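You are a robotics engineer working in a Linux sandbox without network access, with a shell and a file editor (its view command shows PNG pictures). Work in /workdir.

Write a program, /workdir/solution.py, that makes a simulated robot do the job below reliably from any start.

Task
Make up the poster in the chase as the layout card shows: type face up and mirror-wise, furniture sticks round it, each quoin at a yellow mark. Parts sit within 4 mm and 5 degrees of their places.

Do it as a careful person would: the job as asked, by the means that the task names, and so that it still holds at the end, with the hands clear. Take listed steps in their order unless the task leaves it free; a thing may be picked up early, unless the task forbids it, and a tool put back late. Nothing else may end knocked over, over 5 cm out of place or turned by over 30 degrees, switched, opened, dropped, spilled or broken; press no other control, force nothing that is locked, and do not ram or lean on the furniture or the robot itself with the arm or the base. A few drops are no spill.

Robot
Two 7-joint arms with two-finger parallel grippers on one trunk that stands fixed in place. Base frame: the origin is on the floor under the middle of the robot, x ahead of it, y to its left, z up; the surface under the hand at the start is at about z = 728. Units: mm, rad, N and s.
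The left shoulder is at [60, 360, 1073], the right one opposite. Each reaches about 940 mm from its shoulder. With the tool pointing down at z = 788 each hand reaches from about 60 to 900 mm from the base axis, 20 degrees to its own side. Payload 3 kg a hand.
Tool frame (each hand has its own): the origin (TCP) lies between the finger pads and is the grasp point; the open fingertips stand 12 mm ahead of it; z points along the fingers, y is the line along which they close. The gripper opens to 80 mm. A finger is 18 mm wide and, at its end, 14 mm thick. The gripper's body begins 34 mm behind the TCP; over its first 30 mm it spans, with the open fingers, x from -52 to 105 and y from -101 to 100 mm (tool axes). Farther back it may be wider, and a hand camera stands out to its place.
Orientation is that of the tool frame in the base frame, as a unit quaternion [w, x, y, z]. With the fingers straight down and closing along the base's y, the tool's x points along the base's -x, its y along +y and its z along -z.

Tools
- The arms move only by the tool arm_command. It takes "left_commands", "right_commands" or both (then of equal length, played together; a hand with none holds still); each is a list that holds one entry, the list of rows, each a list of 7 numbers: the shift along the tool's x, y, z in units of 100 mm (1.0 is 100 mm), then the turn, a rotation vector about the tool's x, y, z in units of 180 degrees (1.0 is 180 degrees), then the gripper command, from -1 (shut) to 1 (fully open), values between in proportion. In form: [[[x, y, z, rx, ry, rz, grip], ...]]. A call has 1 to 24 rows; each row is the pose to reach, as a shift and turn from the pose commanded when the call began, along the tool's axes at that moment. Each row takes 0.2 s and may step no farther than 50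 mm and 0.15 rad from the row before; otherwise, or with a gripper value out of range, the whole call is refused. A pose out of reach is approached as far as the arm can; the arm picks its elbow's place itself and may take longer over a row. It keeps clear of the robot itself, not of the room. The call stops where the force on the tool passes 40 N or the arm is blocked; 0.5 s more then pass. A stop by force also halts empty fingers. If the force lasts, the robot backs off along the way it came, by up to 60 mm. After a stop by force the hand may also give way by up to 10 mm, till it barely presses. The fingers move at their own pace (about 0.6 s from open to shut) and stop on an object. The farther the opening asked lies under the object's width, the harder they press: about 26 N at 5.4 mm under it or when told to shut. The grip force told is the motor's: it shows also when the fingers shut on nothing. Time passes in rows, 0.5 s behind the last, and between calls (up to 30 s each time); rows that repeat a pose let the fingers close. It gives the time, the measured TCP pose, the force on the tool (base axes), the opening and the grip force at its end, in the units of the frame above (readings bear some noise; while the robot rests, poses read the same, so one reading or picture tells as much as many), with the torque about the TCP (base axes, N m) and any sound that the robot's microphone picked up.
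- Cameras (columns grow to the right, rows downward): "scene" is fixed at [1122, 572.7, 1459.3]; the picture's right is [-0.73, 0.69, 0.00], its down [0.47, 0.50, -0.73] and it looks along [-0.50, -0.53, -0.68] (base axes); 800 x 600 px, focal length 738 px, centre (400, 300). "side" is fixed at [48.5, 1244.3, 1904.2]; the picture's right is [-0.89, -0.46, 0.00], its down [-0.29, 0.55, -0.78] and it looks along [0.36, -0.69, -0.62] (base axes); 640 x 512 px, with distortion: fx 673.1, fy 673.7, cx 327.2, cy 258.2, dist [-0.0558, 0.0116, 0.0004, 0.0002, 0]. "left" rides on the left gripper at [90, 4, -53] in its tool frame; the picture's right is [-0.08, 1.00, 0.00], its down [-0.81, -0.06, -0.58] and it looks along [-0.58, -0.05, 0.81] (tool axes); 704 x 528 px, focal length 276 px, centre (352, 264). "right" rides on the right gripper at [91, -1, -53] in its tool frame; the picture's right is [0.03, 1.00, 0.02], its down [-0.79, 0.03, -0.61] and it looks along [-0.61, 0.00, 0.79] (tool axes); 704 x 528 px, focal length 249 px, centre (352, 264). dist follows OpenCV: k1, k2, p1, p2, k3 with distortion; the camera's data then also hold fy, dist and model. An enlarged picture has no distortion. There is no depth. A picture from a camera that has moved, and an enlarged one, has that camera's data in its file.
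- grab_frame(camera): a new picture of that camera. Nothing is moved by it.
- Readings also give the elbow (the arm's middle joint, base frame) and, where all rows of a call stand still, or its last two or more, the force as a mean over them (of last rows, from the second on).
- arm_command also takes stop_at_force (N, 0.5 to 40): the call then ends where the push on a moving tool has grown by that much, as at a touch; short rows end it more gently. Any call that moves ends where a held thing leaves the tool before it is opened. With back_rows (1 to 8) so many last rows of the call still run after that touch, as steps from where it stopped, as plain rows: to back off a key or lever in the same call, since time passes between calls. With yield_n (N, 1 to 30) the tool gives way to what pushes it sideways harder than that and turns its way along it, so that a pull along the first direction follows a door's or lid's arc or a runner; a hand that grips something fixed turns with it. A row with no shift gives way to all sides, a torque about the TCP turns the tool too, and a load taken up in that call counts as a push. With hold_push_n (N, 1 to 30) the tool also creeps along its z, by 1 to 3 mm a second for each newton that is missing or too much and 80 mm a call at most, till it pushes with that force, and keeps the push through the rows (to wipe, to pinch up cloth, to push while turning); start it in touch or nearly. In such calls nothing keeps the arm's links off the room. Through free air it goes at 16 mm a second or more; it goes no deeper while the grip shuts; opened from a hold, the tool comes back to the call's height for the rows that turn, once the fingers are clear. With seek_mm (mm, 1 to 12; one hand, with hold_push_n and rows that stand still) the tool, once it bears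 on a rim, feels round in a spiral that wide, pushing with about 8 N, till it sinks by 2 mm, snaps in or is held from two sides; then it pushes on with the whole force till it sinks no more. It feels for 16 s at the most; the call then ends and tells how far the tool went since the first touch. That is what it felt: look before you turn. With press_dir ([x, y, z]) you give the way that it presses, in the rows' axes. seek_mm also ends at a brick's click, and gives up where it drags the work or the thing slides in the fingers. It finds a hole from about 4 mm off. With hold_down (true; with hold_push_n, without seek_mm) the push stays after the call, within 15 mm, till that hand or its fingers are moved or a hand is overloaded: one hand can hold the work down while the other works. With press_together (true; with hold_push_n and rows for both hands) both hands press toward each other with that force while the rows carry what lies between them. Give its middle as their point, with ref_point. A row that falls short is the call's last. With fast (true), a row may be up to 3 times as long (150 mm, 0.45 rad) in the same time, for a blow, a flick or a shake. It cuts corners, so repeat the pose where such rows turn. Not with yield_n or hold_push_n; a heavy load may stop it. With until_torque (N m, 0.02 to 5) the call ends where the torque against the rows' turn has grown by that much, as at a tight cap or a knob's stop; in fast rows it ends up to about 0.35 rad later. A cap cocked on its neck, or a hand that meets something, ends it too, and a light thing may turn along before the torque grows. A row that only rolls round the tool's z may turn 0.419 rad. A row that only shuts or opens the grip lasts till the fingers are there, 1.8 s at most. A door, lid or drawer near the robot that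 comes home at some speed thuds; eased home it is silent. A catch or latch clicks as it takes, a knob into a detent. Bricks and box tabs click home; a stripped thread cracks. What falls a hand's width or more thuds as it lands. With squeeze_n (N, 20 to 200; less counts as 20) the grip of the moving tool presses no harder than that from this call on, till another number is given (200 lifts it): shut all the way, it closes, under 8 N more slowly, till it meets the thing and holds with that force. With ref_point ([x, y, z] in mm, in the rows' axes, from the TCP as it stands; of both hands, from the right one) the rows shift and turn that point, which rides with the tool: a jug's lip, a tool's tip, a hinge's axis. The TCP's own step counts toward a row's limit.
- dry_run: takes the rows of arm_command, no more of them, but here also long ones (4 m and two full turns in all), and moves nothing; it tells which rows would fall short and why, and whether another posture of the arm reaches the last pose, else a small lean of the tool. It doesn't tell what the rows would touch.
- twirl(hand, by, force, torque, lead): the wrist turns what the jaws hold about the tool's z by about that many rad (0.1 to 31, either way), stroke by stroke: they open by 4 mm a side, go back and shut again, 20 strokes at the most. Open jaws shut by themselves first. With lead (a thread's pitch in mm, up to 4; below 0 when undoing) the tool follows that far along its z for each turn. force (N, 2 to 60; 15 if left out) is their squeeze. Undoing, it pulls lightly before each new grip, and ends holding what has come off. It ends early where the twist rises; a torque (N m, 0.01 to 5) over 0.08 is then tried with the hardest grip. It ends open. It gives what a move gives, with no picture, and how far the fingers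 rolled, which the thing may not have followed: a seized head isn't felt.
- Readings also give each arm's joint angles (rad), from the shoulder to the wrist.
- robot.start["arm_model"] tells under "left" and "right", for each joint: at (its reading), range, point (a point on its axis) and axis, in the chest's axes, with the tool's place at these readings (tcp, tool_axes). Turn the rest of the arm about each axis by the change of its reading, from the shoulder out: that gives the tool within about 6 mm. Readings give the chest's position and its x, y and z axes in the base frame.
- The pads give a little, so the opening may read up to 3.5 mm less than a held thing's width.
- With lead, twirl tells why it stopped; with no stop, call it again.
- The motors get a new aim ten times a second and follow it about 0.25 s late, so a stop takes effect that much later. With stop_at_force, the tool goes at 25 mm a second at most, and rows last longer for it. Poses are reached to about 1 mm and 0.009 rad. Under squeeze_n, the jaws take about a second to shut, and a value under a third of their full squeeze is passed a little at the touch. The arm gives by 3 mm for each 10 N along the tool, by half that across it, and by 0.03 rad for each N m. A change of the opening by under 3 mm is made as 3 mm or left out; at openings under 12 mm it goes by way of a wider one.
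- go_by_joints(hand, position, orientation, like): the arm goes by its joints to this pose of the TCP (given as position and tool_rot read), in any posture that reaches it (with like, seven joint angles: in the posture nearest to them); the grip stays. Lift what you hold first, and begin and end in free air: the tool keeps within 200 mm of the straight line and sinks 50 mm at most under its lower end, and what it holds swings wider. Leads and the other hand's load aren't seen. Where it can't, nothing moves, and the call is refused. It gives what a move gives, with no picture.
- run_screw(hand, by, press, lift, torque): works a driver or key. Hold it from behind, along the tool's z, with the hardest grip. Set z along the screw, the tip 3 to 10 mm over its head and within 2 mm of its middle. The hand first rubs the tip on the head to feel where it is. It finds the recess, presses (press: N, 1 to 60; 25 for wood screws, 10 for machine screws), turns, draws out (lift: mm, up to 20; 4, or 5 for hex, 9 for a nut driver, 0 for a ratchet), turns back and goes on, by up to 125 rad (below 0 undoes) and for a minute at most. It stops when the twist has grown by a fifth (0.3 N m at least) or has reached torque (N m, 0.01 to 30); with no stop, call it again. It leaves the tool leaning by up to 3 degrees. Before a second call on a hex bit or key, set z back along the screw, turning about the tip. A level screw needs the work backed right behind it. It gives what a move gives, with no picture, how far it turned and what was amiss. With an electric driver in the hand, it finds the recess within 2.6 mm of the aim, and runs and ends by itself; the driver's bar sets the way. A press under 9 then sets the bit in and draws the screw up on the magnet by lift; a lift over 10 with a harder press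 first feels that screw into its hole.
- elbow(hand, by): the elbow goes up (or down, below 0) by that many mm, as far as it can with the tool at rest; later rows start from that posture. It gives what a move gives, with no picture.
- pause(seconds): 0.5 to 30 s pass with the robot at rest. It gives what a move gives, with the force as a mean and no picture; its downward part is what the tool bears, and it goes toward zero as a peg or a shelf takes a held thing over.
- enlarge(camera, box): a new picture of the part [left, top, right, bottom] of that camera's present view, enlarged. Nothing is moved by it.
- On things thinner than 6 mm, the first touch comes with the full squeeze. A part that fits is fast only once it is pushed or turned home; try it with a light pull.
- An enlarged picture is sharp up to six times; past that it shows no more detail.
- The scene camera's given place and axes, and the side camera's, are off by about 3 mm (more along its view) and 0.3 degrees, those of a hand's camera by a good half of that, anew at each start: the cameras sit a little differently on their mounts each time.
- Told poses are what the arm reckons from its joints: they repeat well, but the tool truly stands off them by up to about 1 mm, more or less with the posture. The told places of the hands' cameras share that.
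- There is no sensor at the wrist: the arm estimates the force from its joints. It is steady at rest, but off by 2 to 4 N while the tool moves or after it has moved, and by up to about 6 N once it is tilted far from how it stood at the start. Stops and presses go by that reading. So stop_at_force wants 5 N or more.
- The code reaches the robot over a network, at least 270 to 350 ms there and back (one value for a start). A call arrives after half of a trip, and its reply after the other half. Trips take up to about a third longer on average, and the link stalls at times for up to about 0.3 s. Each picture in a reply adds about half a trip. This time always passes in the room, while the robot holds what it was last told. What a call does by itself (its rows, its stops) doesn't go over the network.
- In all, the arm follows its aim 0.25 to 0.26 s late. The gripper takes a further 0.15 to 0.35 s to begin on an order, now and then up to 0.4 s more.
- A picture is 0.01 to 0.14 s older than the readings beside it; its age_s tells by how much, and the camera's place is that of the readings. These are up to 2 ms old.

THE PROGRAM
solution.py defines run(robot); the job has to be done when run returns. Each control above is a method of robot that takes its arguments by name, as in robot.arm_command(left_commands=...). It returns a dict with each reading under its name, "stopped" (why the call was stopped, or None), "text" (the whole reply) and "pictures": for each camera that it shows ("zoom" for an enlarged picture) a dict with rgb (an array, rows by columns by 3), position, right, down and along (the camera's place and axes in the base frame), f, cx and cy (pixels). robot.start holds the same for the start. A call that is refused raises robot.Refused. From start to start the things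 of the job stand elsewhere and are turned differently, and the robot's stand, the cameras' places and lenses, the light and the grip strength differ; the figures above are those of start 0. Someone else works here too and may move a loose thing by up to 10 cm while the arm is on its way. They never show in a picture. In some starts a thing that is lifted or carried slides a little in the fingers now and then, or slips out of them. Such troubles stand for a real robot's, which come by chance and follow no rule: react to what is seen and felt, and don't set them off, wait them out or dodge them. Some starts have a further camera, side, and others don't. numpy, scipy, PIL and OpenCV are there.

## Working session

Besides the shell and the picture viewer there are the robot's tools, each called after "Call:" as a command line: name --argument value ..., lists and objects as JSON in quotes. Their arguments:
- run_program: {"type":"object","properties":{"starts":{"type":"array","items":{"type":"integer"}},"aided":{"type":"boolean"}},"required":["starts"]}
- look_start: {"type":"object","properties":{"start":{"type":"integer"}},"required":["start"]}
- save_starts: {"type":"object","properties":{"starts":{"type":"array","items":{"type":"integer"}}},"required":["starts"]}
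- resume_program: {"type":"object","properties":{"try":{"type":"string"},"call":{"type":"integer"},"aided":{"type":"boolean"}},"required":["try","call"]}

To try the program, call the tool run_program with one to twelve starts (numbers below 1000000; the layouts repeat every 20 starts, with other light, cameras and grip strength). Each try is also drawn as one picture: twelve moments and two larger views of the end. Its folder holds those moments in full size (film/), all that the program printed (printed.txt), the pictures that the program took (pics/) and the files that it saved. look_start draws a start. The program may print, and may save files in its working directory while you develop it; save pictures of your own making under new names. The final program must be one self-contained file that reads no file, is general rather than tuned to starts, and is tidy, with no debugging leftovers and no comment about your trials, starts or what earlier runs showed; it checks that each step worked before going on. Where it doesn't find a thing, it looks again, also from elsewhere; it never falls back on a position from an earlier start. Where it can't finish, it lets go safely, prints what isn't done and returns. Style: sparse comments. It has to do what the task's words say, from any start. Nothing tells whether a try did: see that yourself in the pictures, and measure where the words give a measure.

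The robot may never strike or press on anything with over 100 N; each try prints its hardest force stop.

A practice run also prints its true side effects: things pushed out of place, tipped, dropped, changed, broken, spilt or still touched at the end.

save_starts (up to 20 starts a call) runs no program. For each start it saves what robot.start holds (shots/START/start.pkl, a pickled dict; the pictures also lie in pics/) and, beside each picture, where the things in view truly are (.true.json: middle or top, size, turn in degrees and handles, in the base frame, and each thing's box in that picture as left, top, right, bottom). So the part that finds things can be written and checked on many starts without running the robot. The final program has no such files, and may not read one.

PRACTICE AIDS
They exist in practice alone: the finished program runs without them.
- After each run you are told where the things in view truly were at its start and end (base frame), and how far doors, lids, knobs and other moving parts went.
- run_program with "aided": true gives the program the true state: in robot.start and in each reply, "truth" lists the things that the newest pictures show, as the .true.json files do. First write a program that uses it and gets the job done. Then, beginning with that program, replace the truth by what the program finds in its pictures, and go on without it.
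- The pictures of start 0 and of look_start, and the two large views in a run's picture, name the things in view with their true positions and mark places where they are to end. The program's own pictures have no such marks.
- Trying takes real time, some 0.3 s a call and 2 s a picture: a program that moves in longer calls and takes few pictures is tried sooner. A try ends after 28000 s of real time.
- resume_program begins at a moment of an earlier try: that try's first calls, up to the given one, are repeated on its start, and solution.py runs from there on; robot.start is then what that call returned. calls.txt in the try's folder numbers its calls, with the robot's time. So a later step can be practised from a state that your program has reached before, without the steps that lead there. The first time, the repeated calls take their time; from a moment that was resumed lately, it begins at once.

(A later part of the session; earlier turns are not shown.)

```bash
cd /workdir && cat dev/p6_job.py
```

```text
# ---------------------------------------------------------------- the job

IN_HAND, ASKEW = (3, 0.4, 3, 0.01, 0.2, 0.015), (3, 3, 3, 0.1, 0.2, 0.05)
NEARLY = (14, 0.3)


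def square(centre, half_x, half_y=None):
    return centre + np.c_[rectangle(0, 0, 2 * half_x, 2 * (half_y or half_x)), np.zeros(4)]


class Compositor:
    def __init__(self, robot):
        self.arms = [Arm(robot, "left"), Arm(robot, "right")]
        self.bench, self.slots = Bench(), []
        self.tries, self.in_doubt = collections.Counter(), False

    # -- getting about

    def cruising_height(self, arm, poses):
        obstacles, heights = self.bench.obstacles(), []
        for tool in poses:
            boxes = arm.boxes(tool, max(arm.opening, arm.width), 7)
            if arm.load:
                boxes.append(arm.load.shape.box.grown(7).at((tool @ arm.hold).moved(-4 * Z)))
            lowest = min(box.corners()[:, 2].min() for box in boxes)
            heights.append(tool.p[2] + max(standoff(boxes, obstacles), self.bench.table + 25 - lowest))
        return max(heights)

    def travel(self, arm, target):
        """Up, across and down, as low as is clear, bending toward the robot where the card is in the way."""
        for other in self.arms:
            if other is not arm and not other.load and target is not arm.home:
                self.park(other)
        start, routes = arm.aim, []
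        straight = arm.line(start, target, 30)
        for bend in (0, 50, 100, 170):
            middle = straight[len(straight) // 2].moved(-bend * X)
            poses = [start, *arm.line(start, middle, 20), *arm.line(middle, target, 20)]
            height = self.cruising_height(arm, poses)
            routes.append((max(height, min(start.p[2], target.p[2])) + 0.15 * bend, height, middle))
        _, height, middle = min(routes, key=lambda route: route[0])
        raised = [pose.moved(max(height - pose.p[2], 0) * Z) for pose in (start, middle, target)]
        arm.go(*raised, target, step=22 if arm.load else 45)

    def park(self, arm):
        if norm(arm.aim.p - arm.home.p) > 20:
            self.travel(arm, arm.home)
        if arm.wound_up():
            LOG("unwind", arm.name, arm.joints)  #DBG
            arm.unwind()

    def overlook(self, arm, eye, yaw, tip, points):
        """A picture of the points from `eye`, with the camera tipped down by `tip`; None if out of reach."""
        tool = tool_pose((0, 0, 0), yaw, rot_z(yaw) @ Y * tip)
        tool = tool.moved(eye - tool(arm.mount.p))
        if not arm.reaches(tool) or self.cruising_height(arm, [tool]) > tool.p[2]:
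            return None
        arm.opening = 80
        self.travel(arm, tool)
        return arm.look(points)

    def look_round(self, centre, radius, height=200):
        """Pictures of the surroundings of `centre` from three sides."""
        centre, views = np.r_[centre[:2], self.bench.table + 10], []
        arm = min(self.arms, key=lambda arm: norm(centre - arm.shoulder) + 0.3 * norm(centre - arm.aim.p))
        for x, y in ((-30, 100), (-110, 0), (-30, -100)):
            eyes = ((centre + [x - back, y * arm.side, height], 0.25 - back / 400) for back in (0, 50, 100, 160))
            looks = (self.overlook(arm, eye, 0, tip, square(centre, radius)) for eye, tip in eyes)
            views += itertools.islice(filter(None, looks), 1)
        if not views:
            raise Setback("no hand can look there")
        if norm(centre - self.bench.chase(MIDDLE)) < 150 and not self.bench.align(views):
            self.find_chase(views)
        return views

    # -- the first look round

    def sweep(self, arm, shift=0):
        """Pictures that cover this arm's half of the bench."""
        table, views = self.bench.table, []
        for far, y in ((0, 390), (1, 390), (1, 120), (0, 120)):
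            y = arm.side * (y + shift)
            eye, middle = [(480, 610)[far] - abs(shift), y, table + 350], [(470, 740)[far], y, table]
            views.append(self.overlook(arm, eye, 0, (0.45, 0.1)[far], square(middle, 170, 240)))
        return [view for view in views if view]

    def find_chase(self, views):
        levels = self.bench.table + BED_HIGH + np.arange(-21, 22, 3)
        found = [find_marked(CHASE, MARKS, view, levels, (20, 20, 10, 0.002, 0.002, 0.5)) for view in views]
        score, pose = max(found, key=lambda pair: pair[0])
        LOG("chase", score, pose and pose.p, level=2)  #DBG
        if score > 0.6:
            self.bench.chase, self.bench.table = pose, pose.p[2] - BED_HIGH

    def study_card(self, arm):
        bench = self.bench
        for x, y in ((570, 0), (570, 130), (570, -130), (500, 0), (640, 60), (640, -60)):
            eye = np.array([x, bench.card.p[1] if bench.card else y, bench.table + 310])
            view = self.overlook(arm, eye, 0, -0.45, square([x + 300, y, bench.table], 3000))
            score, pose = find_marked(CARD, CARD_MARKS, view, [bench.table], (20, 20, 4, 0.01, 0.01, 0.5))
            LOG("card", score, pose and pose.p, level=2)  #DBG
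            if score > 0.55:
                view = arm.look(pose(CARD.points))
                bench.card = fit(CARD, pose, [view], (2, 2, 2, 0.005, 0.005, 0.01))
                lines = read_card(bench.card, view)
                if lines:
                    self.slots = forme(lines)
                    return
        raise Setback("the layout card could not be read")

    def calibrate(self, arm, views):
        """Sees the chase from three sides and touches its bed, to learn how the camera sits on this hand."""
        bench = self.bench
        middle, close = bench.chase(MIDDLE), []
        for turn in (0, 1.4, 2.8):
            yaw = bench.chase.yaw + np.pi / 2 - arm.side * turn
            eye = middle + rot_z(yaw) @ [-75, 0, 165]
            close.append(self.overlook(arm, eye, yaw, 0.1, BED.grown(12).at(bench.chase).corners()))
        close = [view for view in close if view]
        if not close:
            raise Setback(f"the {arm.name} hand can't look at the chase")
        touch = tool_pose(middle + TIP * Z, bench.chase.yaw + np.pi / 2 - arm.side * np.pi / 2)
        arm.opening = 40
        self.travel(arm, touch.moved(25 * Z))
        if not arm.feel(touch.moved(-14 * Z), 1):
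            raise Setback("the bed of the chase was not felt")
        floor = arm.pose.p[2] - TIP
        arm.go(arm.aim.moved(40 * Z))
        chase, correction = calibrate(bench.chase, close, views, floor)
        if support(CHASE, chase, close) < 0.68:
            raise Setback(f"the {arm.name} hand's pictures of the chase do not agree")
        bench.chase, bench.table, arm.correction = chase, chase.p[2] - BED_HIGH, arm.correction @ correction
        patch = np.vstack([square(middle, 30), square(middle, 15)])
        arm.grey[:] = np.median([view.colours(patch) for view in close], (0, 1))
        LOG("calibrated", arm.name, "%.2f %.2f" % (floor, floor - middle[2]), bench.chase.p, correction.p, 1000 * rotvec(correction.R), "%.2f" % support(CHASE, bench.chase, close), len(close))  #DBG

    def survey(self):
        self.recover()
        for arm in self.arms:
            self.park(arm)
        for shift in (0, -70, 70):
            sweeps = {arm: self.sweep(arm, shift) for arm in self.arms}
            self.find_chase(sum(sweeps.values(), []))
            if self.bench.chase:
                break
        else:
            raise Setback("the chase was not found")
        self.study_card(self.arms[1])
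        for arm in reversed(self.arms):
            self.calibrate(arm, sweeps[arm])
        for views in sweeps.values():
            self.bench.scan(views)
        corners = np.vstack([box.corners() for box in [BED.at(self.bench.chase)] + [p.box for p in self.bench.known()]])
        self.bench.ground = cv2.convexHull(corners[:, :2].astype(np.float32))

    # -- handling one part

    def pick(self, arm, part, grasp):
        bench, before = self.bench, part.pose
        if arm.wound_up():
            self.park(arm)
        arm.opening = 80
        self.travel(arm, (before @ grasp.approach).moved(42 * Z))
        bench.refresh([arm.look(part.box.grown([45, 45, 5]).corners())], before.p, 70)
        if not part.pose or norm(part.pose.p - before.p) > 8 or norm(rotvec(part.pose.R @ before.R.T)) > 0.2:
            raise Setback(f"the {part.shape.kind} has moved")
        part.failed.append(grasp)
        tool, opening = part.pose @ grasp.approach, opening_for(arm, part, grasp, bench.obstacles(part), 0.5)
        if not opening:
            raise Setback(f"no room for the fingers at the {part.shape.kind}")
        back = -tool.R[:, 2]
        above = tool.moved(back * (standoff(arm.boxes(tool, 0, 6)[:2], [part.box], back)))
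        above = above.moved(back * max(bench.table + TYPE_HIGH + TIP + 4 - above.p[2], 0) / back[2])
        arm.grip(opening)
        arm.go(above.moved(8 * back), above, step=12)
        arm.rebase()
        if arm.feel(tool) and norm(arm.pose.p - tool.p) > 1.5:
            part.lose()
            raise Setback(f"the fingers met something at the {part.shape.kind}")
        if not arm.clasp(grasp.width) or norm(arm.pose.p - tool.p) > 3:
            arm.grip(opening)
            part.lose()
            raise Setback(f"the {part.shape.kind} is not in the fingers")
        LOG("   gripped", arm.width - grasp.width, arm.pose.p - tool.p, level=2)  #DBG
        arm.load, arm.hold, part.pose = part, grasp.tool.inv(), None
        arm.go(arm.aim.moved(20 * Z), step=7)
        part.failed.clear()

    def refit_hold(self, arm, view):
        """Measures how the part sits in the fingers: it may have slid or swung."""
        shape, held, rated = arm.load.shape, arm.pose @ arm.hold, []
        slips = [(swing * Y, slide) for swing in (0, 0.04, -0.04, 0.15, -0.15, 0.35, -0.35)
                 for slide in (4 * Z, *np.outer(range(-8, 9, 4), X))]
        slips += [(roll * X, sink * Z) for roll in (0.1, -0.1, 0.2, -0.2, 0.3, -0.3) for sink in (0, 3)]
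        for turn, slide in slips:
            guess = arm.pose @ Pose(slide + 8 * Z, rot(turn)) @ Pose(-8 * Z) @ arm.hold
            pose = fit(shape, guess, [view], ASKEW if turn[0] else IN_HAND, (3, 3, 2, 1.2, 0.8, 0.8), axes=arm.pose.R)
            doubt = 0.004 * norm(pose.p - held.p) + 0.15 * norm(rotvec(pose.R @ held.R.T)) + 0.06 * bool(turn[0])
            rated.append((support(shape, pose, [view]) - doubt, visible_edges(shape, pose, view)[3].sum(), pose))
        # A pose that shows few edges is matched more easily, and counts for less.
        score, _, pose = max(rated, key=lambda entry: entry[0] * entry[1] ** 0.4)
        LOG("   hold %.2f" % score, len(rated), (arm.pose.inv() @ pose).p - arm.hold.p, 100 * rotvec((arm.pose.inv() @ pose).R @ arm.hold.R.T), level=1 if score < 0.75 or norm(pose.p - arm.pose(arm.hold.p)) > 2.5 else 2)  #DBG
        if score < 0.5 or not arm.holds():
            raise Setback(f"the {shape.kind} is not seen in the fingers")
        arm.hold = arm.pose.inv() @ pose

    def hover(self, arm, goal):
        """Carries the part over the goal and measures both in one picture; gives the goal as seen from there."""
        bench, box, chase = self.bench, arm.load.shape.box, self.bench.chase
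        tool = entry_for(arm.load.shape, goal, bench.standing())[0] @ arm.hold.inv()
        self.travel(arm, tool.moved((self.cruising_height(arm, [tool]) - tool.p[2]) * Z))
        view = arm.look(np.vstack([box.grown(10).at(arm.pose @ arm.hold).corners(), square(goal.p, 70)]))
        self.refit_hold(arm, view)
        if bench.in_chase(goal) and not bench.refit_chase(view, [box.grown(1).at(arm.pose @ arm.hold)]):
            raise Setback("the chase is not where it was")
        return bench.chase @ chase.inv() @ goal

    def lower(self, arm, pose):
        """Lets the held part down to the pose; false if it catches on the way."""
        tool = pose @ arm.hold.inv()
        boxes = [arm.load.shape.box.grown(4).at(pose)] + arm.boxes(tool, arm.span, 3)
        clear = max(standoff(boxes, self.bench.obstacles()), 3)
        arm.go(tool.moved(max(arm.aim.p[2] - tool.p[2], clear + 6) * Z), step=10)
        arm.go(tool.moved((clear + 6) * Z), tool.moved(clear * Z), step=4)
        arm.rebase()
        arm.feel(tool)
        return arm.pose.p[2] < tool.p[2] + 1.8

    def set_down(self, arm, goal, pushes=()):
        """Puts the held part at the goal, pushing it up to its neighbours in the given chase directions."""
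        bench, part = self.bench, arm.load
        for aside in (0, 0.6, -0.6, 1.2, -1.2):
            goal = self.hover(arm, goal)
            entries = [entry_for(part.shape, goal, bench.standing(), wanted) for wanted in (2, 3.5)]
            heights = [release_height(arm, arm.hold.inv(), arm.span, entry, goal, bench.obstacles())
                       for entry, _ in entries]
            wider = int(heights[1] < heights[0] - 2)
            (entry, gap), height = entries[wider], heights[wider]
            LOG("   entry", (entry.p - goal.p) @ bench.chase.R, "gap %.1f height %.1f" % (gap, height), level=2)  #DBG
            if gap < -0.3 or height > 20:
                raise Setback(f"no way in for the {part.shape.kind}")
            entry = entry.moved(bench.chase.R @ [aside, -aside, height])
            if self.lower(arm, entry):
                break
            LOG("   caught", aside, arm.pose(arm.hold.p) - entry.p)  #DBG
        else:
            raise Setback(f"the {part.shape.kind} does not go down")
        tool = entry @ arm.hold.inv()
        for push in pushes:
            way = bench.chase.R @ push
            tool = tool.moved(((goal.p - entry.p) @ way - 0.3) * way)
            # Pressed across the line of the jaws, the part would swing in them.
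            pressed = tool.moved((0.6 + 1.1 * abs(way @ tool.R[:, 1])) * way)
            arm.go(pressed, pressed, tool, step=1.2)
        part.pose, arm.load = bench.settled(part.shape, arm.pose @ arm.hold), None
        arm.grip(arm.span + 4)
        self.withdraw(arm, part)

    def withdraw(self, arm, part):
        """Lifts the hand off the part and checks how it and its neighbours lie."""
        arm.go(arm.aim.moved(20 * Z), step=7)
        arm.opening = 80
        arm.go(arm.aim.moved(35 * Z), step=12)
        view = arm.look(np.vstack([part.box.grown(20).corners(), square(part.pose.p, 80)]))
        if self.bench.in_chase(part.pose):
            self.bench.refit_chase(view)
        self.bench.refresh([view], part.pose.p, 80, part)

    # -- putting things right

    def lay_aside(self, arm):
        bench, part, tool = self.bench, arm.load, arm.hold.inv()
        up = attitude_for(bench, arm, part.shape, tool, arm.span)[1]
        pose = spot_for(bench, self.arms, arm, part, tool, arm.span, up, arm.pose @ arm.hold)
        LOG("   aside", part.shape.kind, up, pose and pose.p)  #DBG
        if not pose:
            raise Setback(f"no free place for the {part.shape.kind}")
        self.set_down(arm, pose)

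    def let_go(self, arm):
        """Lowers the held part by feel, over free ground if the arm gets there."""
        for spot in free_spots(self.bench, arm.load, arm.home.p)[:1]:
            self.attempt(self.travel, arm, tool_pose([*spot, self.bench.table + 90], 0))
        room = -standoff(arm.boxes(arm.aim, arm.span + 6, 3), self.bench.obstacles())
        arm.feel(arm.aim.moved(-room * Z))
        arm.unload()
        arm.grip(arm.span + 6)
        arm.go(arm.aim.moved(55 * Z), step=10)

    def hand_over(self, part, giver, first, pose, taker, second):
        self.pick(giver, part, first)
        self.travel(giver, pose @ first.tool)
        self.refit_hold(giver, giver.look(part.shape.box.grown(30).at(pose).corners()))
        tool = giver.pose @ giver.hold @ second.tool
        taker.opening = 80
        try:
            self.travel(taker, tool.moved([0, 180 * taker.side, 90]))
            taker.go(tool @ Pose(-45 * Z), step=15)
            view = taker.look(part.shape.box.grown(30).at(pose).corners())
            tool = fit(part.shape, giver.pose @ giver.hold, [view], (2, 2, 2, 0.02, 0.02, 0.02),
                       screens=giver.boxes(giver.pose, giver.width, 1)) @ second.tool
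            LOG("   handover", tool.p - (giver.pose @ giver.hold @ second.tool).p)  #DBG
            taker.grip(second.width + 16)
            if taker.feel(tool) or not taker.clasp(second.width):
                taker.grip(second.width + 16)
                raise Setback(f"the {part.shape.kind} was not handed over")
            giver.load, taker.load, taker.hold = None, part, second.tool.inv()
            giver.grip(first.width + 16)
        finally:
            free = giver if taker.load else taker
            free.move(free.aim @ Pose(-45 * Z), free.aim.moved([0, 180 * free.side, 90]), step=12)
            self.park(free)

    def slide(self, part, goal, arm, path, press):
        arm.opening = 0
        self.travel(arm, path[0].moved(36 * Z))
        arm.go(path[0].moved(28 * Z), step=4)
        arm.rebase()
        arm.feel(path[0].moved(-3 * press * Z))
        short = arm.pose.p[2] - path[0].p[2]
        if abs(short) > 1.5 + press:
            part.lose()
            raise Setback(f"the {part.shape.kind} is not where the fingers felt for it")
        LOG("   slide", part.shape.kind, goal.p - part.pose.p, "press", press, "short %.1f" % short, yaw_and_lean(path[0])[1])  #DBG
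        part.shoves.append((part.pose.p, unit(goal.p - part.pose.p)))
        part.pose, self.in_doubt = goal, True
        arm.move(*(pose.moved((short - press) * Z) for pose in path), step=1.5 + norm(path[-1].p - path[0].p) / 20)
        self.withdraw(arm, part)

    def rearrange(self, part):
        """Brings a part that is in the way, has toppled or can't be gripped a step nearer to standing free."""
        bench, arms = self.bench, self.arms
        rolled = part.shape.long and part.shape.uprightness(part.pose.R[2]) < 0.7
        if rolled and (plan := plan_handover(bench, arms, part)):
            return self.hand_over(part, *plan)
        loose, gaps = self.loose(), {other: clearance([part.box], [other.box]) for other in bench.known(part)}
        neighbours = [other for other, gap in gaps.items() if gap < (60 if other in loose else 10)]
        for other in [part] + sorted(neighbours, key=lambda other: (other not in loose, gaps[other])):
            if plan := plan_aside(bench, arms, other):
                return self.pick(plan[0], other, plan[1])
            if other in loose and (plan := plan_freeing(bench, arms, other)):
                return self.slide(other, *plan)
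        part.stuck += 1
        part.lose()
        raise Setback(f"no way to take hold of the {part.shape.kind}")

    def leads(self, part, turn):
        """Where to look for a lost part: where it was last, in the chase, and at whatever resembles it from afar."""
        bench = self.bench
        yield from part.leads
        if turn > 1 or not part.leads:
            for arm in self.arms:
                views = [] if part.pose else self.sweep(arm, (0, -70, 70)[turn % 3])
                bench.scan(views)
                yield from bench.suspects(part.shape, [] if part.pose else views)
            yield bench.chase @ Pose(MIDDLE + 10 * Z)

    def hunt(self, part):
        bench, turn, visits, rated = self.bench, self.tries[self.hunt, part], [], []
        for lead in self.leads(part, turn):
            if not part.pose and all(norm((lead.p - centre)[:2]) > 70 for centre, _ in visits):
                visits.append((lead.p, self.look_round(lead.p, 170, (260, 200, 160)[turn % 3])))
                rated += bench.scan_tumbled(part, lead, visits[-1][1])
        bench.adopt([part], rated, 0.66 if turn == 1 else 0.55, 2.5)
        LOG("   found", len(visits), part.pose and ("%.2f" % part.belief, part.pose.p - bench.table * Z, part.pose.R[2]))  #DBG
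        for centre, views in visits:
            bench.refresh(views, centre, 110)
        if part.pose:
            self.tries[self.hunt, part] = 0

    def recover(self):
        for arm in self.arms:
            if arm.load and not arm.holds():
                arm.unload()
            if arm.aim.p[2] < self.bench.table + 75:
                arm.move(arm.aim.moved(40 * Z), step=8)
            if arm.cramped:
                arm.move(arm.aim.moved((arm.home.p[2] - arm.aim.p[2]) * (Z - 0.2 * X)), step=22)
                arm.unwind()

    # -- the forme

    def occupant(self, slot, distance=3.2, angle=0.065):
        place = self.bench.chase @ slot.place
        for part in self.bench.known():
            if part.shape is slot.shape and np.less(part.off(place), (distance, angle)).all() and self.bench.stands(part):
                return part
        return None

    def open_slots(self):
        return [slot for slot in self.slots if not self.occupant(slot)]

    def loose(self):
        return [part for part in self.bench.known(*map(self.occupant, self.slots)) if part.stuck < 5]

    def strays(self):
        """The loose parts that do not stand face up on the table, the topmost first."""
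        return sorted((part for part in self.loose() if self.bench.in_chase(part.pose) or not self.bench.stands(part)),
                      key=lambda part: -part.pose.p[2])

    def crowding(self, slot):
        """The filled slots whose parts leave too little room in this one."""
        filled = [other for other in self.slots if self.occupant(other)]
        entry, gap = entry_for(slot.shape, self.bench.chase @ slot.packed, self.bench.standing(*self.loose()))
        return [other for other in filled if gap < min(0.35 + 0.2 * self.tries[self.fill, slot], 1.4)
                and clearance([slot.shape.box.at(entry)], [self.occupant(other).box]) < gap + 0.4]

    def nudge(self, slot, part):
        bench = self.bench
        off = (slot.packed.p + 0.8 * sum(slot.pushes) - bench.chase.inv()(part.pose.p)) * [1, 1, 0]
        most = bench.chase.R @ (off * (np.abs(off) == np.abs(off).max()))
        plan = (plan_push(bench, self.arms, part, most) or plan_draw(bench, self.arms, part, bench.chase.R @ off)
                or plan_draw(bench, self.arms, part, most / 2))
        if not plan:
            raise Setback(f"no room for the fingers on the {slot.name}")
        self.slide(part, *plan)

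    def fill(self, slot):
        bench, short = self.bench, shortfall(self.bench, slot)
        goal = bench.chase @ slot.packed.moved(-short * Y)
        parts = [part for part in self.loose() if part.shape is slot.shape]
        parts = [part for part in parts if part in self.strays()] or parts
        if entry_for(slot.shape, goal, bench.standing(*parts))[1] < -0.3:
            raise Setback(f"no room for the {slot.name}")
        plans = [(plan, part) for part in parts if (plan := plan_setting(bench, self.arms, part, goal))]
        if not plans:
            return self.rearrange(parts[self.tries[self.fill, slot] % len(parts)])
        (_, arm, grasp, goal), part = min(plans, key=lambda entry: entry[0][0])
        LOG(slot.name, arm.name, "short %.1f" % short, grasp.tool.p, part.pose.p.round(), level=2)  #DBG
        self.pick(arm, part, grasp)
        self.set_down(arm, goal, slot.pushes)
        LOG("   set", slot.name, part.pose and (bench.chase.inv()(part.pose.p) - slot.packed.p), part.pose and "%.3f" % part.off(goal)[1], level=2)  #DBG
        if short > 1 and part.pose:
            self.nudge(slot, part)
        if not self.occupant(slot):
            raise Setback(f"the {slot.name} is not seen in its place")

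    def inspect(self):
        middle = self.bench.chase(MIDDLE)
        self.bench.refresh(self.look_round(middle, 140, 170), middle, 130)

    def chores(self):
        """What is left to do, the most pressing first, each as (tries allowed, action, its arguments...)."""
        bench, loose = self.bench, self.loose()
        for arm in self.arms:
            if arm.load:
                yield from ((2, self.lay_aside, arm), (np.inf, self.let_go, arm))
            else:
                del self.tries[self.lay_aside, arm]
        lost = [part for part in bench.parts if not part.pose]
        yield from ((1, self.hunt, part) for part in lost)
        if self.in_doubt:
            yield np.inf, self.inspect
        slots = [slot for slot in self.open_slots()
                 if self.tries[self.fill, slot] < 12 and any(part.shape is slot.shape for part in loose)]
        strays = self.strays()
        if [part.shape for part in strays] == [slot.shape for slot in slots[:1]]:
            strays = []
        yield from ((12, self.rearrange, part) for part in strays if not bench.stands(part))
        yield from ((4, self.nudge, slot, near) for slot in self.open_slots() if (near := self.occupant(slot, *NEARLY)))
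        yield from ((6, self.rearrange, part) for part in strays)
        yield from ((4, self.hunt, part) for part in lost)
        for slot in slots[:1]:
            yield from ((2, self.nudge, other, self.occupant(other)) for other in self.crowding(slot))
            yield np.inf, self.fill, slot

    def attempt(self, action, *arguments):
        try:
            action(*arguments)
        except Exception as mishap:
            if not isinstance(mishap, Setback): LOG("BUG", __import__("traceback").format_exc()); print("BUG")  #DBG
            print(f"Setback: {mishap}")
            LOG("SETBACK", str(mishap)[:90])  #DBG
            return False
        return True

    def work(self):
        surveyed = any(self.attempt(self.survey) for _ in range(3))
        for _ in range(150 * surveyed):
            chore = next((chore[1:] for chore in self.chores() if self.tries[chore[1:]] < chore[0]), None)
            if not chore:
                break
            self.tries[chore] += 1
            LOG("CHORE", chore[0].__name__, [getattr(a, "name", None) or a.shape.kind for a in chore[1:]], self.tries[chore], level=1 + (chore[0] == self.fill and self.tries[chore] == 1))  #DBG
            done = self.attempt(*chore)
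            surprised = not done or any(self.occupant(slot, *NEARLY) for slot in self.open_slots())
            self.in_doubt = chore[0] != self.inspect and (self.in_doubt or surprised or not self.open_slots())
            if not done:
                self.attempt(self.recover)
        self.attempt(self.recover)
        for arm in self.arms:
            if arm.load:
                self.attempt(self.let_go, arm)
            self.attempt(self.park, arm)
        left = [slot.name for slot in self.open_slots()] if surveyed else ["the whole forme"]
        print("Not done: " + ", ".join(left) if left else "The forme is made up.")
        LOG("open", left)  #DBG


def run(robot):
    Compositor(robot).work()
```

```bash
cd /workdir && cat dev/p3_arm.py dev/p4_bench.py
```

```text
# ---------------------------------------------------------------- the arms

DOWN = np.diag([-1.0, 1.0, -1.0])
UPPER_ARM, FOREARM, WRIST_OFFSET, WRIST_TO_TCP = 326.6, 392.8, 88.0, 207.0
TIP, FINGER_WIDE, FINGER_THICK = 12.2, 18.0, 14.5


def finger_boxes(opening):
    y = opening / 2
    tips = [Box.between([-FINGER_WIDE / 2, s * y, -7], [FINGER_WIDE / 2, s * (y + FINGER_THICK), TIP])
            for s in (-1, 1)]
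    shanks = [Box(Pose([0, s * (y + 15), -16], rot(s * 0.52 * X)), [10.5, 5, 13]) for s in (-1, 1)]
    roots = [Box.between([-11, s * (y + 3), -42], [11, s * (y + 27), -26]) for s in (-1, 1)]
    return tips + shanks + roots


PALM = [Box.between([-24, -104, -125], [24, 104, -34]), Box.between([-55, -20, -90], [-24, 20, -38])]
HAND = PALM + [Box.between([-33, -104, -125], [33, 104, -60]), Box.between([30, -26, -100], [122, 26, -40]),
               Box.between([-65, -95, -290], [65, 95, -110])]


def tool_pose(position, yaw, lean=(0, 0, 0)):
    return Pose(position, rot(lean) @ rot_z(yaw) @ DOWN)


def yaw_and_lean(tool):
    lean = turn_between(-Z, tool.R[:, 2])
    return Pose(R=rot(-lean) @ tool.R @ DOWN).yaw, lean


class Setback(Exception):
    """A step did not come out as planned."""


class Arm:
    def __init__(self, robot, name):
        self.robot, self.name, self.side = robot, name, 1 if name == "left" else -1
        self.shoulder = np.array([60, 360 * self.side, 1073])
        self.home = tool_pose([620, 490 * self.side, 1000], 0)
        self.read(robot.start)
        self.aim, self.readings, self.opening, self.cramped = self.pose, 1, 80, False
        picture = robot.start["pictures"][name]
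        self.mount, self.correction, self.grey = self.pose.inv() @ camera_pose(picture), Pose(), np.ones(3)
        self.f, self.extent = picture["f"], np.array(picture["rgb"].shape[1::-1])
        self.load, self.hold, self.span, self.trail = None, None, 0, []

    def read(self, reply):
        turn = Rotation.from_quat(np.roll(reply[self.name + "_tool_rot"], -1))
        self.pose = Pose(reply[self.name + "_position"], turn.as_matrix())
        self.width, self.joints = reply[self.name + "_grip_width"], reply[self.name + "_joint angles"]

    def posture(self, tool):
        """With the elbow up: the stretch to the wrist, the last joint's turn from mid-range, and the wrist's bend."""
        x, y, z = tool.R.T
        flange, elbow = tool.p - WRIST_TO_TCP * z - self.shoulder, np.zeros(3)
        for _ in range(3):
            out = unit(flange - elbow - (flange - elbow) @ z * z)
            wrist = flange - WRIST_OFFSET * out
            stretch, along = norm(wrist), unit(wrist)
            foot = (stretch ** 2 + UPPER_ARM ** 2 - FOREARM ** 2) / (2 * stretch)
            elbow = foot * along + np.sqrt(max(UPPER_ARM ** 2 - foot ** 2, 0)) * unit(Z - along[2] * along)
        roll = wrap(np.arctan2(-out @ y, -out @ x) + self.side * np.pi / 4)
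        return stretch, roll, (flange - elbow) @ unit(flange - flange @ z * z) / FOREARM

    def reaches(self, tool):
        stretch, roll, bend = self.posture(tool)
        return 190 < stretch < 708 and abs(roll) < 2.72 and bend > 0.35 and self.side * tool.p[1] > -230

    def line(self, start, end, step, turn_step=0.13):
        """Poses along a straight way, turning the way round that the wrist allows."""
        (yaw, lean), (last_yaw, last_lean) = yaw_and_lean(start), yaw_and_lean(end)
        before, after = (self.posture(tool)[1] + np.arctan2(*(tool.p - self.shoulder)[1::-1])
                         for tool in (start, end))
        turn = after - before + wrap(last_yaw - yaw - after + before)
        count = 1 + int(max(norm(end.p - start.p) / step, (abs(turn) + norm(last_lean - lean)) / turn_step))
        return [tool_pose(start.p + k * (end.p - start.p), yaw + k * turn, lean + k * (last_lean - lean))
                for k in np.arange(1, count + 1) / count]

    def play(self, poses, **options):
        """Runs the poses as rows; gives the reason if the robot stopped early."""
        for first in range(0, len(poses), 24):
            batch = poses[first:first + 24]
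            steps = [self.aim.inv() @ pose for pose in batch]
            rows = [np.r_[step.p / 100, rotvec(step.R) / np.pi, self.opening / 40 - 1].tolist() for step in steps]
            reply = self.robot.arm_command(**{self.name + "_commands": [rows]}, **options)
            self.read(reply)
            # Rows count from the robot's own aim, which is not told: it is estimated from the readings.
            miss, twist = self.pose.p - batch[-1].p, rotvec(self.pose.R @ batch[-1].R.T)
            astray = norm(miss) > 2 or norm(twist) > 0.02
            if astray or reply["stopped"]: LOG("   play", self.name, reply["stopped"] and reply["stopped"].split(":")[1][:45], miss, twist, level=1 if reply["stopped"] or norm(miss) > 4 else 2)  #DBG
            self.readings = 0 if reply["stopped"] else 1 if astray else min(self.readings + 1, 5)
            self.aim = batch[-1].moved(miss / max(self.readings, 1), twist / max(self.readings, 1))
            if reply["stopped"] or norm(miss) > 12 or norm(twist) > 0.1:
                self.cramped = not reply["stopped"]
                return reply["stopped"] or "the arm fell short"
            if astray and poses[first + 24:]:
                return self.play(self.line(self.aim, batch[-1], 10) + poses[first + 24:], **options)
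        return None

    def move(self, *targets, step=45, **options):
        legs = zip([self.aim, *targets], targets)
        poses = [pose for start, end in legs for pose in self.line(start, end, step)]
        self.trail = [self.aim] + poses
        return self.play(poses + poses[-1:] if step > 10 else poses, **options)

    def go(self, *targets, step=45, **options):
        stopped = self.move(*targets, step=step, **options)
        if stopped or self.load and not self.holds():
            raise Setback(stopped or "the part slipped")

    def wound_up(self):
        return abs(self.joints[0]) > 2.0 or self.joints[1] < -0.45

    def unwind(self):
        """Goes home by the joints, which brings the elbow back over the shoulder."""
        self.cramped, like = False, [-0.23, 0.15, 0.0, 2.06, 0.0, 0.93, -0.23]
        self.read(self.robot.go_by_joints(hand=self.name, position=self.home.p.tolist(),
                                          orientation=[0.0, 0.0, 1.0, 0.0], like=like))
        self.aim, self.readings = self.pose, 0

    def rebase(self):
        """Counts the next move from where the tool stands: going on the same way, friction keeps its offset."""
        self.aim = self.pose

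    def feel(self, target, step=1.8):
        """Creeps to the target; true if something was met on the way."""
        stopped = self.move(target, step=step, stop_at_force=8)
        if self.load and not self.holds():
            raise Setback("the part slipped")
        return bool(stopped)

    def holds(self):
        return self.width > self.span - 4

    def grip(self, opening):
        self.opening = float(np.clip(opening, 0, 80))
        self.play([self.aim] * 3)

    def clasp(self, width):
        self.span = width
        self.grip(width - 6)
        return -3.5 < self.width - width < 2

    def unload(self):
        self.load.leads, self.load = [tool @ self.hold for tool in [self.pose] + self.trail], None

    def boxes(self, tool, opening, margin):
        return ([box.grown(margin).at(tool) for box in finger_boxes(opening)]
                + [box.grown(3).at(tool) for box in HAND])

    def look(self, points):
        """A picture of as much of the points' surroundings as the hand's camera sees."""
        local = (self.pose @ self.mount).inv()(points)
        pixels = self.extent / 2 + self.f * local[:, :2] / np.maximum(local[:, 2:], 5)
        low, high = np.clip(pixels.min(0), 0, self.extent - 120), np.clip(pixels.max(0), 120, self.extent)
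        box = [int(edge) for edge in (*low, *np.maximum(high, low + 120))]
        picture = self.robot.enlarge(camera=self.name, box=box)["pictures"]["zoom"]
        screens = [box.grown(1).at(self.pose) for box in finger_boxes(self.width) + PALM]
        return View(picture["rgb"], camera_pose(picture) @ self.correction, picture["f"],
                    [picture["cx"] - 0.5, picture["cy"] - 0.5], screens, self.grey)


def camera_pose(picture):
    axes = np.transpose([picture["right"], picture["down"], picture["along"]])
    return Pose(picture["position"], rot(rotvec(axes)))


# ---------------------------------------------------------------- what lies on the bench

NEAR = (3, 3, 0.6, 0.003, 0.003, 0.1)
CLOSE_REACH, FAR_REACH = (1.8, 1.2, 0.8, 0.8), (4, 3, 2, 1.2, 0.8, 0.8)


class Part:
    def __init__(self, kind):
        self.shape, self.pose, self.stuck = SHAPES[kind], None, 0
        self.leads, self.failed, self.shoves = [], [], []

    @property
    def box(self):
        return self.shape.box.at(self.pose)

    def lose(self):
        self.pose, self.leads = None, [self.pose]

    def resisted(self, shift):
        return any(norm(start - self.pose.p) < 3 and way @ unit(shift) > 0.9 for start, way in self.shoves)

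    def twin_of(self, goal):
        """The one of the goal's symmetric twins that is turned most like this part."""
        return min(self.shape.twins(goal), key=lambda twin: norm(rotvec(twin.R @ self.pose.R.T)))

    def off(self, goal):
        return norm((self.pose.p - goal.p)[:2]), abs(rotvec(self.twin_of(goal).R @ self.pose.R.T)[2])


class Bench:
    def __init__(self):
        self.chase, self.card, self.ground, self.table = None, None, None, 728.0
        self.parts = [Part(kind) for kind in STOCK]

    def known(self, *but):
        return [part for part in self.parts if part.pose and part not in but]

    def floors(self):
        table = Box.between([0, -1500, self.table - 100], [2000, 1500, self.table])
        return [table] + ([BED.at(self.chase)] if self.chase else [])

    def fixtures(self):
        things = (CHASE, self.chase), (CARD, self.card)
        return [box.at(pose) for shape, pose in things if pose for box in shape.screens]

    def standing(self, *but):
        return self.fixtures() + [part.box for part in self.known(*but)]

    def obstacles(self, *but):
        card = [CARD.screens[0].grown(4).at(self.card)] if self.card else []
        return self.floors() + card + self.standing(*but)

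    def screens(self, *but):
        return self.fixtures() + [box.at(part.pose) for part in self.known(*but) for box in part.shape.screens]

    def screens_round(self, box, *but):
        return [other.grown(-0.5) for other in self.screens(*but)
                if norm(other.pose.p - box.pose.p) < norm(other.half) + norm(box.half) + 30]

    def exposure(self, shape, pose, views, screens):
        """Which of the points seen on a part's top are warm, and the largest share of the top in one view."""
        up = np.abs(pose.R[2]).argmax()
        points = np.array(list(itertools.product((-0.4, -0.2, 0, 0.2, 0.4), repeat=2)))
        points = pose(np.insert(points, up, 0.5 * np.sign(pose.R[2, up]), 1) * shape.size)
        seen = [view.warm(points)[view.open_to(points, screens)] for view in views]
        return np.concatenate(seen), max(map(len, seen)) / len(points)

    def belief(self, shape, pose, views, screens):
        warm, share = self.exposure(shape, pose, views, screens)
        if share < 0.4 or (shape.long and warm.mean() < 0.7):
            return 0.0
        nut = nut_seen(pose, views, screens) if shape.kind == "quoin" else 0
        return support(shape, pose, views, screens) + min(0.1 * nut, 0.3 * nut)

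    def chase_in(self, views, screens=()):
        screens = [*screens, *(part.box for part in self.known())]
        chase = fit(CHASE, self.chase, views, (1, 1, 0.7, 0.001, 0.001, 0.005), screens=screens)
        LOG("   chase", chase([95, 70, 0]) - self.chase([95, 70, 0]), "%.2f" % support(CHASE, chase, views, screens), level=2)  #DBG
        return chase if support(CHASE, chase, views, screens) > 0.45 else None

    def refit_chase(self, view, screens=()):
        """Shifts the chase, and all in it, to where this hand sees it in its present posture."""
        chase = self.chase_in([view], screens)
        if chase:
            for part in self.known():
                part.pose = chase @ self.chase.inv() @ part.pose if self.in_chase(part.pose) else part.pose
            self.chase = chase
        return bool(chase)

    def align(self, views):
        """Makes the views agree with each other on the chase; false if none shows it where it was."""
        seen = [self.chase_in([view]) for view in views]
        for view, chase in zip(views, seen):
            view.camera = self.chase @ chase.inv() @ view.camera if chase else view.camera
        return any(seen)

    def in_chase(self, pose):
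        x, y, _ = self.chase.inv()(pose.p)
        return 0 < x < INNER_X and 0 < y < INNER_Y

    def settled(self, shape, pose):
        """The nearest pose that lies flat on the table or the bed."""
        axis, level = np.abs(pose.R[2]).argmax(), self.chase.p[2] if self.in_chase(pose) else self.table
        return pose.moved((level + shape.size[axis] / 2 - pose.p[2]) * Z,
                          turn_between(pose.R[:, axis] * np.sign(pose.R[2, axis]), Z))

    def lies_flat(self, part):
        flat = part.shape.box.at(self.settled(part.shape, part.pose))
        return np.abs(flat.corners() - part.box.corners())[:, 2].max() < 2.5

    def stands(self, part):
        return self.lies_flat(part) and part.shape.uprightness(part.pose.R[2]) > 0.9

    def refresh(self, views, centre, radius, doubted=None):
        """Measures anew the parts round `centre` that the views show well; those not there count as lost."""
        for part in self.known():
            shape = part.shape
            if (norm(part.pose.p - centre) > radius + shape.size[0] / 2
                    or self.exposure(shape, part.pose, views, self.screens_round(part.box, part))[1] < 0.7):
                continue
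            start = self.settled(shape, part.pose) if self.lies_flat(part) else part.pose
            part.lose()
            rated = [self.rate(shape, start, views, NEAR, reaches) for reaches in (CLOSE_REACH, FAR_REACH)]
            guesses = [(pose, FAR_REACH) for pose in shape.lookalikes(start) if self.has_room(shape, pose)]
            if max(entry[0] for entry in rated) < 0.82:
                guesses += [(start.moved(rot_z(start.yaw + k * np.pi / 4) @ X * off), CLOSE_REACH)
                            for k in range(8) for off in ((3, 5.5, 8) if part is doubted else (3,))]
            rated += [self.rate(shape, pose, views, NEAR, reaches, -0.04) for pose, reaches in guesses]
            rated = [(belief - 0.03 * max(self.overlap(shape, pose) - 1, 0), shape, pose) for belief, _, pose in rated]
            self.adopt([part], rated, 0.68 if part is doubted else 0.55, 4)
            LOG("   refresh", shape.kind, np.array([r[0] for r in rated[:2]]), "%.2f" % max([r[0] for r in rated[2:]], default=0), part.pose and part.pose.p - start.p, level=1 if max(rated[0][0], rated[1][0]) < 0.72 else 3)  #DBG

    def rate(self, shape, pose, views, freedom, reaches=FAR_REACH, bonus=0.0):
        screens = self.screens_round(shape.box.at(pose))
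        pose = fit(shape, pose, views, freedom, reaches, screens)
        return self.belief(shape, pose, views, screens) + bonus, shape, pose

    def adopt(self, parts, rated, least, overlap=2.0):
        """Gives the lost ones among the parts the best rated poses for which there is room."""
        for belief, shape, pose in sorted(rated, key=lambda entry: -entry[0]):
            lost = [part for part in parts if part.shape is shape and not part.pose]
            if lost and belief > least and self.has_room(shape, pose, overlap):
                lost[0].pose = pose
                lost[0].belief = belief  #DBG

    def overlap(self, shape, pose):
        return -clearance([shape.box.at(pose)], self.floors() + self.standing())

    def has_room(self, shape, pose, overlap=2.0):
        return self.overlap(shape, pose) < overlap

    def sightings(self, shape, up, views):
        """Rated poses, anywhere in the views, that lie flat on the table or the bed with direction `up` on top."""
        guesses = []
        for view in views:
            for score, pose in search(shape, up, view, view.on_level(view.extent / 2, self.table + 2), 260, 8):
                level = self.chase.p[2] if self.in_chase(pose) else self.table
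                pose.p = view.on_level(view.project(pose.p), level + np.abs(up) @ shape.size / 2)
                if score > 0.6 and self.has_room(shape, pose, 4):
                    guesses.append((score, pose))
        return [self.rate(shape, pose.moved(turn=half * Z), views, FLAT)
                for _, pose in sorted(guesses, key=lambda entry: -entry[0])[:12] for half in (0, np.pi)]

    def scan(self, views):
        """Looks for the lost parts that stand face up. The rule comes last: any long edge left over resembles it."""
        for kinds, least in ((set(SHAPES) - {"rule"}, 0.62), ({"rule"}, 0.5)):
            shapes = dict.fromkeys(part.shape for part in self.parts if not part.pose and part.shape.kind in kinds)
            rated = [entry for shape in shapes for entry in self.sightings(shape, Z, views)]
            self.adopt(self.parts, [(belief, shape, self.settled(shape, pose)) for belief, shape, pose in rated], least)

    def suspects(self, shape, views):
        rated = [entry for up in attitudes(shape, 1, 1) for entry in self.sightings(shape, up, views)]
        return [pose for belief, _, pose in sorted(rated, key=lambda entry: -entry[0])[:8] if belief > 0.45]

    def scan_tumbled(self, part, lead, views):
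        """Rates poses near the lead, any way up, also tilted or on top of other things; adopts a clear match."""
        def weigh(pose):
            # Lying flat is likelier than lying tilted, and a bare side is more easily matched than the face.
            bonus = 0.07 * shape.uprightness(pose.R[2]) - 0.06
            free = self.rate(shape, pose, views, FREE, (5, 4, 4, 3, 2, 1.5, 1, 0.8), bonus)
            flat = self.rate(shape, self.settled(shape, free[2]), views, FLAT, CLOSE_REACH, bonus + 0.06)
            return [entry for entry in (free, flat) if self.has_room(*entry[1:], 2.5)]

        shape, centre = part.shape, lead.p
        screens, rated = self.screens_round(Box(Pose(centre), [130] * 3)), weigh(lead)
        for ups, seen_by, radius in ((attitudes(shape, 1, 1), views, 130), (attitudes(shape, 2, 3), views[:1], 60),
                                     (attitudes(shape, 2, 3), views[1:], 60)):
            guesses = []
            for up, view, level in itertools.product(ups, seen_by, (3, 24)):
                for score, pose in search(shape, up, view, np.r_[centre[:2], self.table + level], radius, 4):
                    if self.has_room(shape, pose, 9) and self.exposure(shape, pose, [view], ())[0].any():
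                        guesses.append((score, pose, view))
            for _, pose, view in sorted(guesses, key=lambda entry: -entry[0])[:30]:
                along = [pose.moved(unit(view.camera.p - pose.p) * lift) for lift in range(-12, 13, 3)]
                rated += weigh(max(along, key=lambda guess: support(shape, guess, views, screens, slack=1.5)))
            for (_, _, pose), turn in itertools.product(sorted(rated, key=lambda entry: -entry[0])[:2], QUARTER_TURNS):
                if np.abs(np.abs(turn) @ shape.size - shape.size).max() < 9:
                    rated += weigh(pose @ Pose(R=turn))
            LOG("   tumbled", shape.kind, np.sort([r[0] for r in rated])[::-1][:4], level=2)  #DBG
            self.adopt([part], rated, 0.76, 2.5)
            if part.pose:
                break
        return rated


QUARTER_TURNS = Rotation.create_group("O").as_matrix()


def attitudes(shape, extent, most):
    """Directions in a part that may point up: those to lattice points with at most `most` coordinates off zero."""
    ups = []
    for point in itertools.product(range(-extent, extent + 1), repeat=3):
        up = unit(np.array(point) * [0.3 if shape.long else 1, 1, 1])
        fresh = all(other @ turn @ up < 0.995 for other in ups for turn in shape.symmetries)
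        if fresh and 0 < np.count_nonzero(point) <= most and np.abs(up) @ shape.size < 70:
            ups.append(up)
    return ups
```

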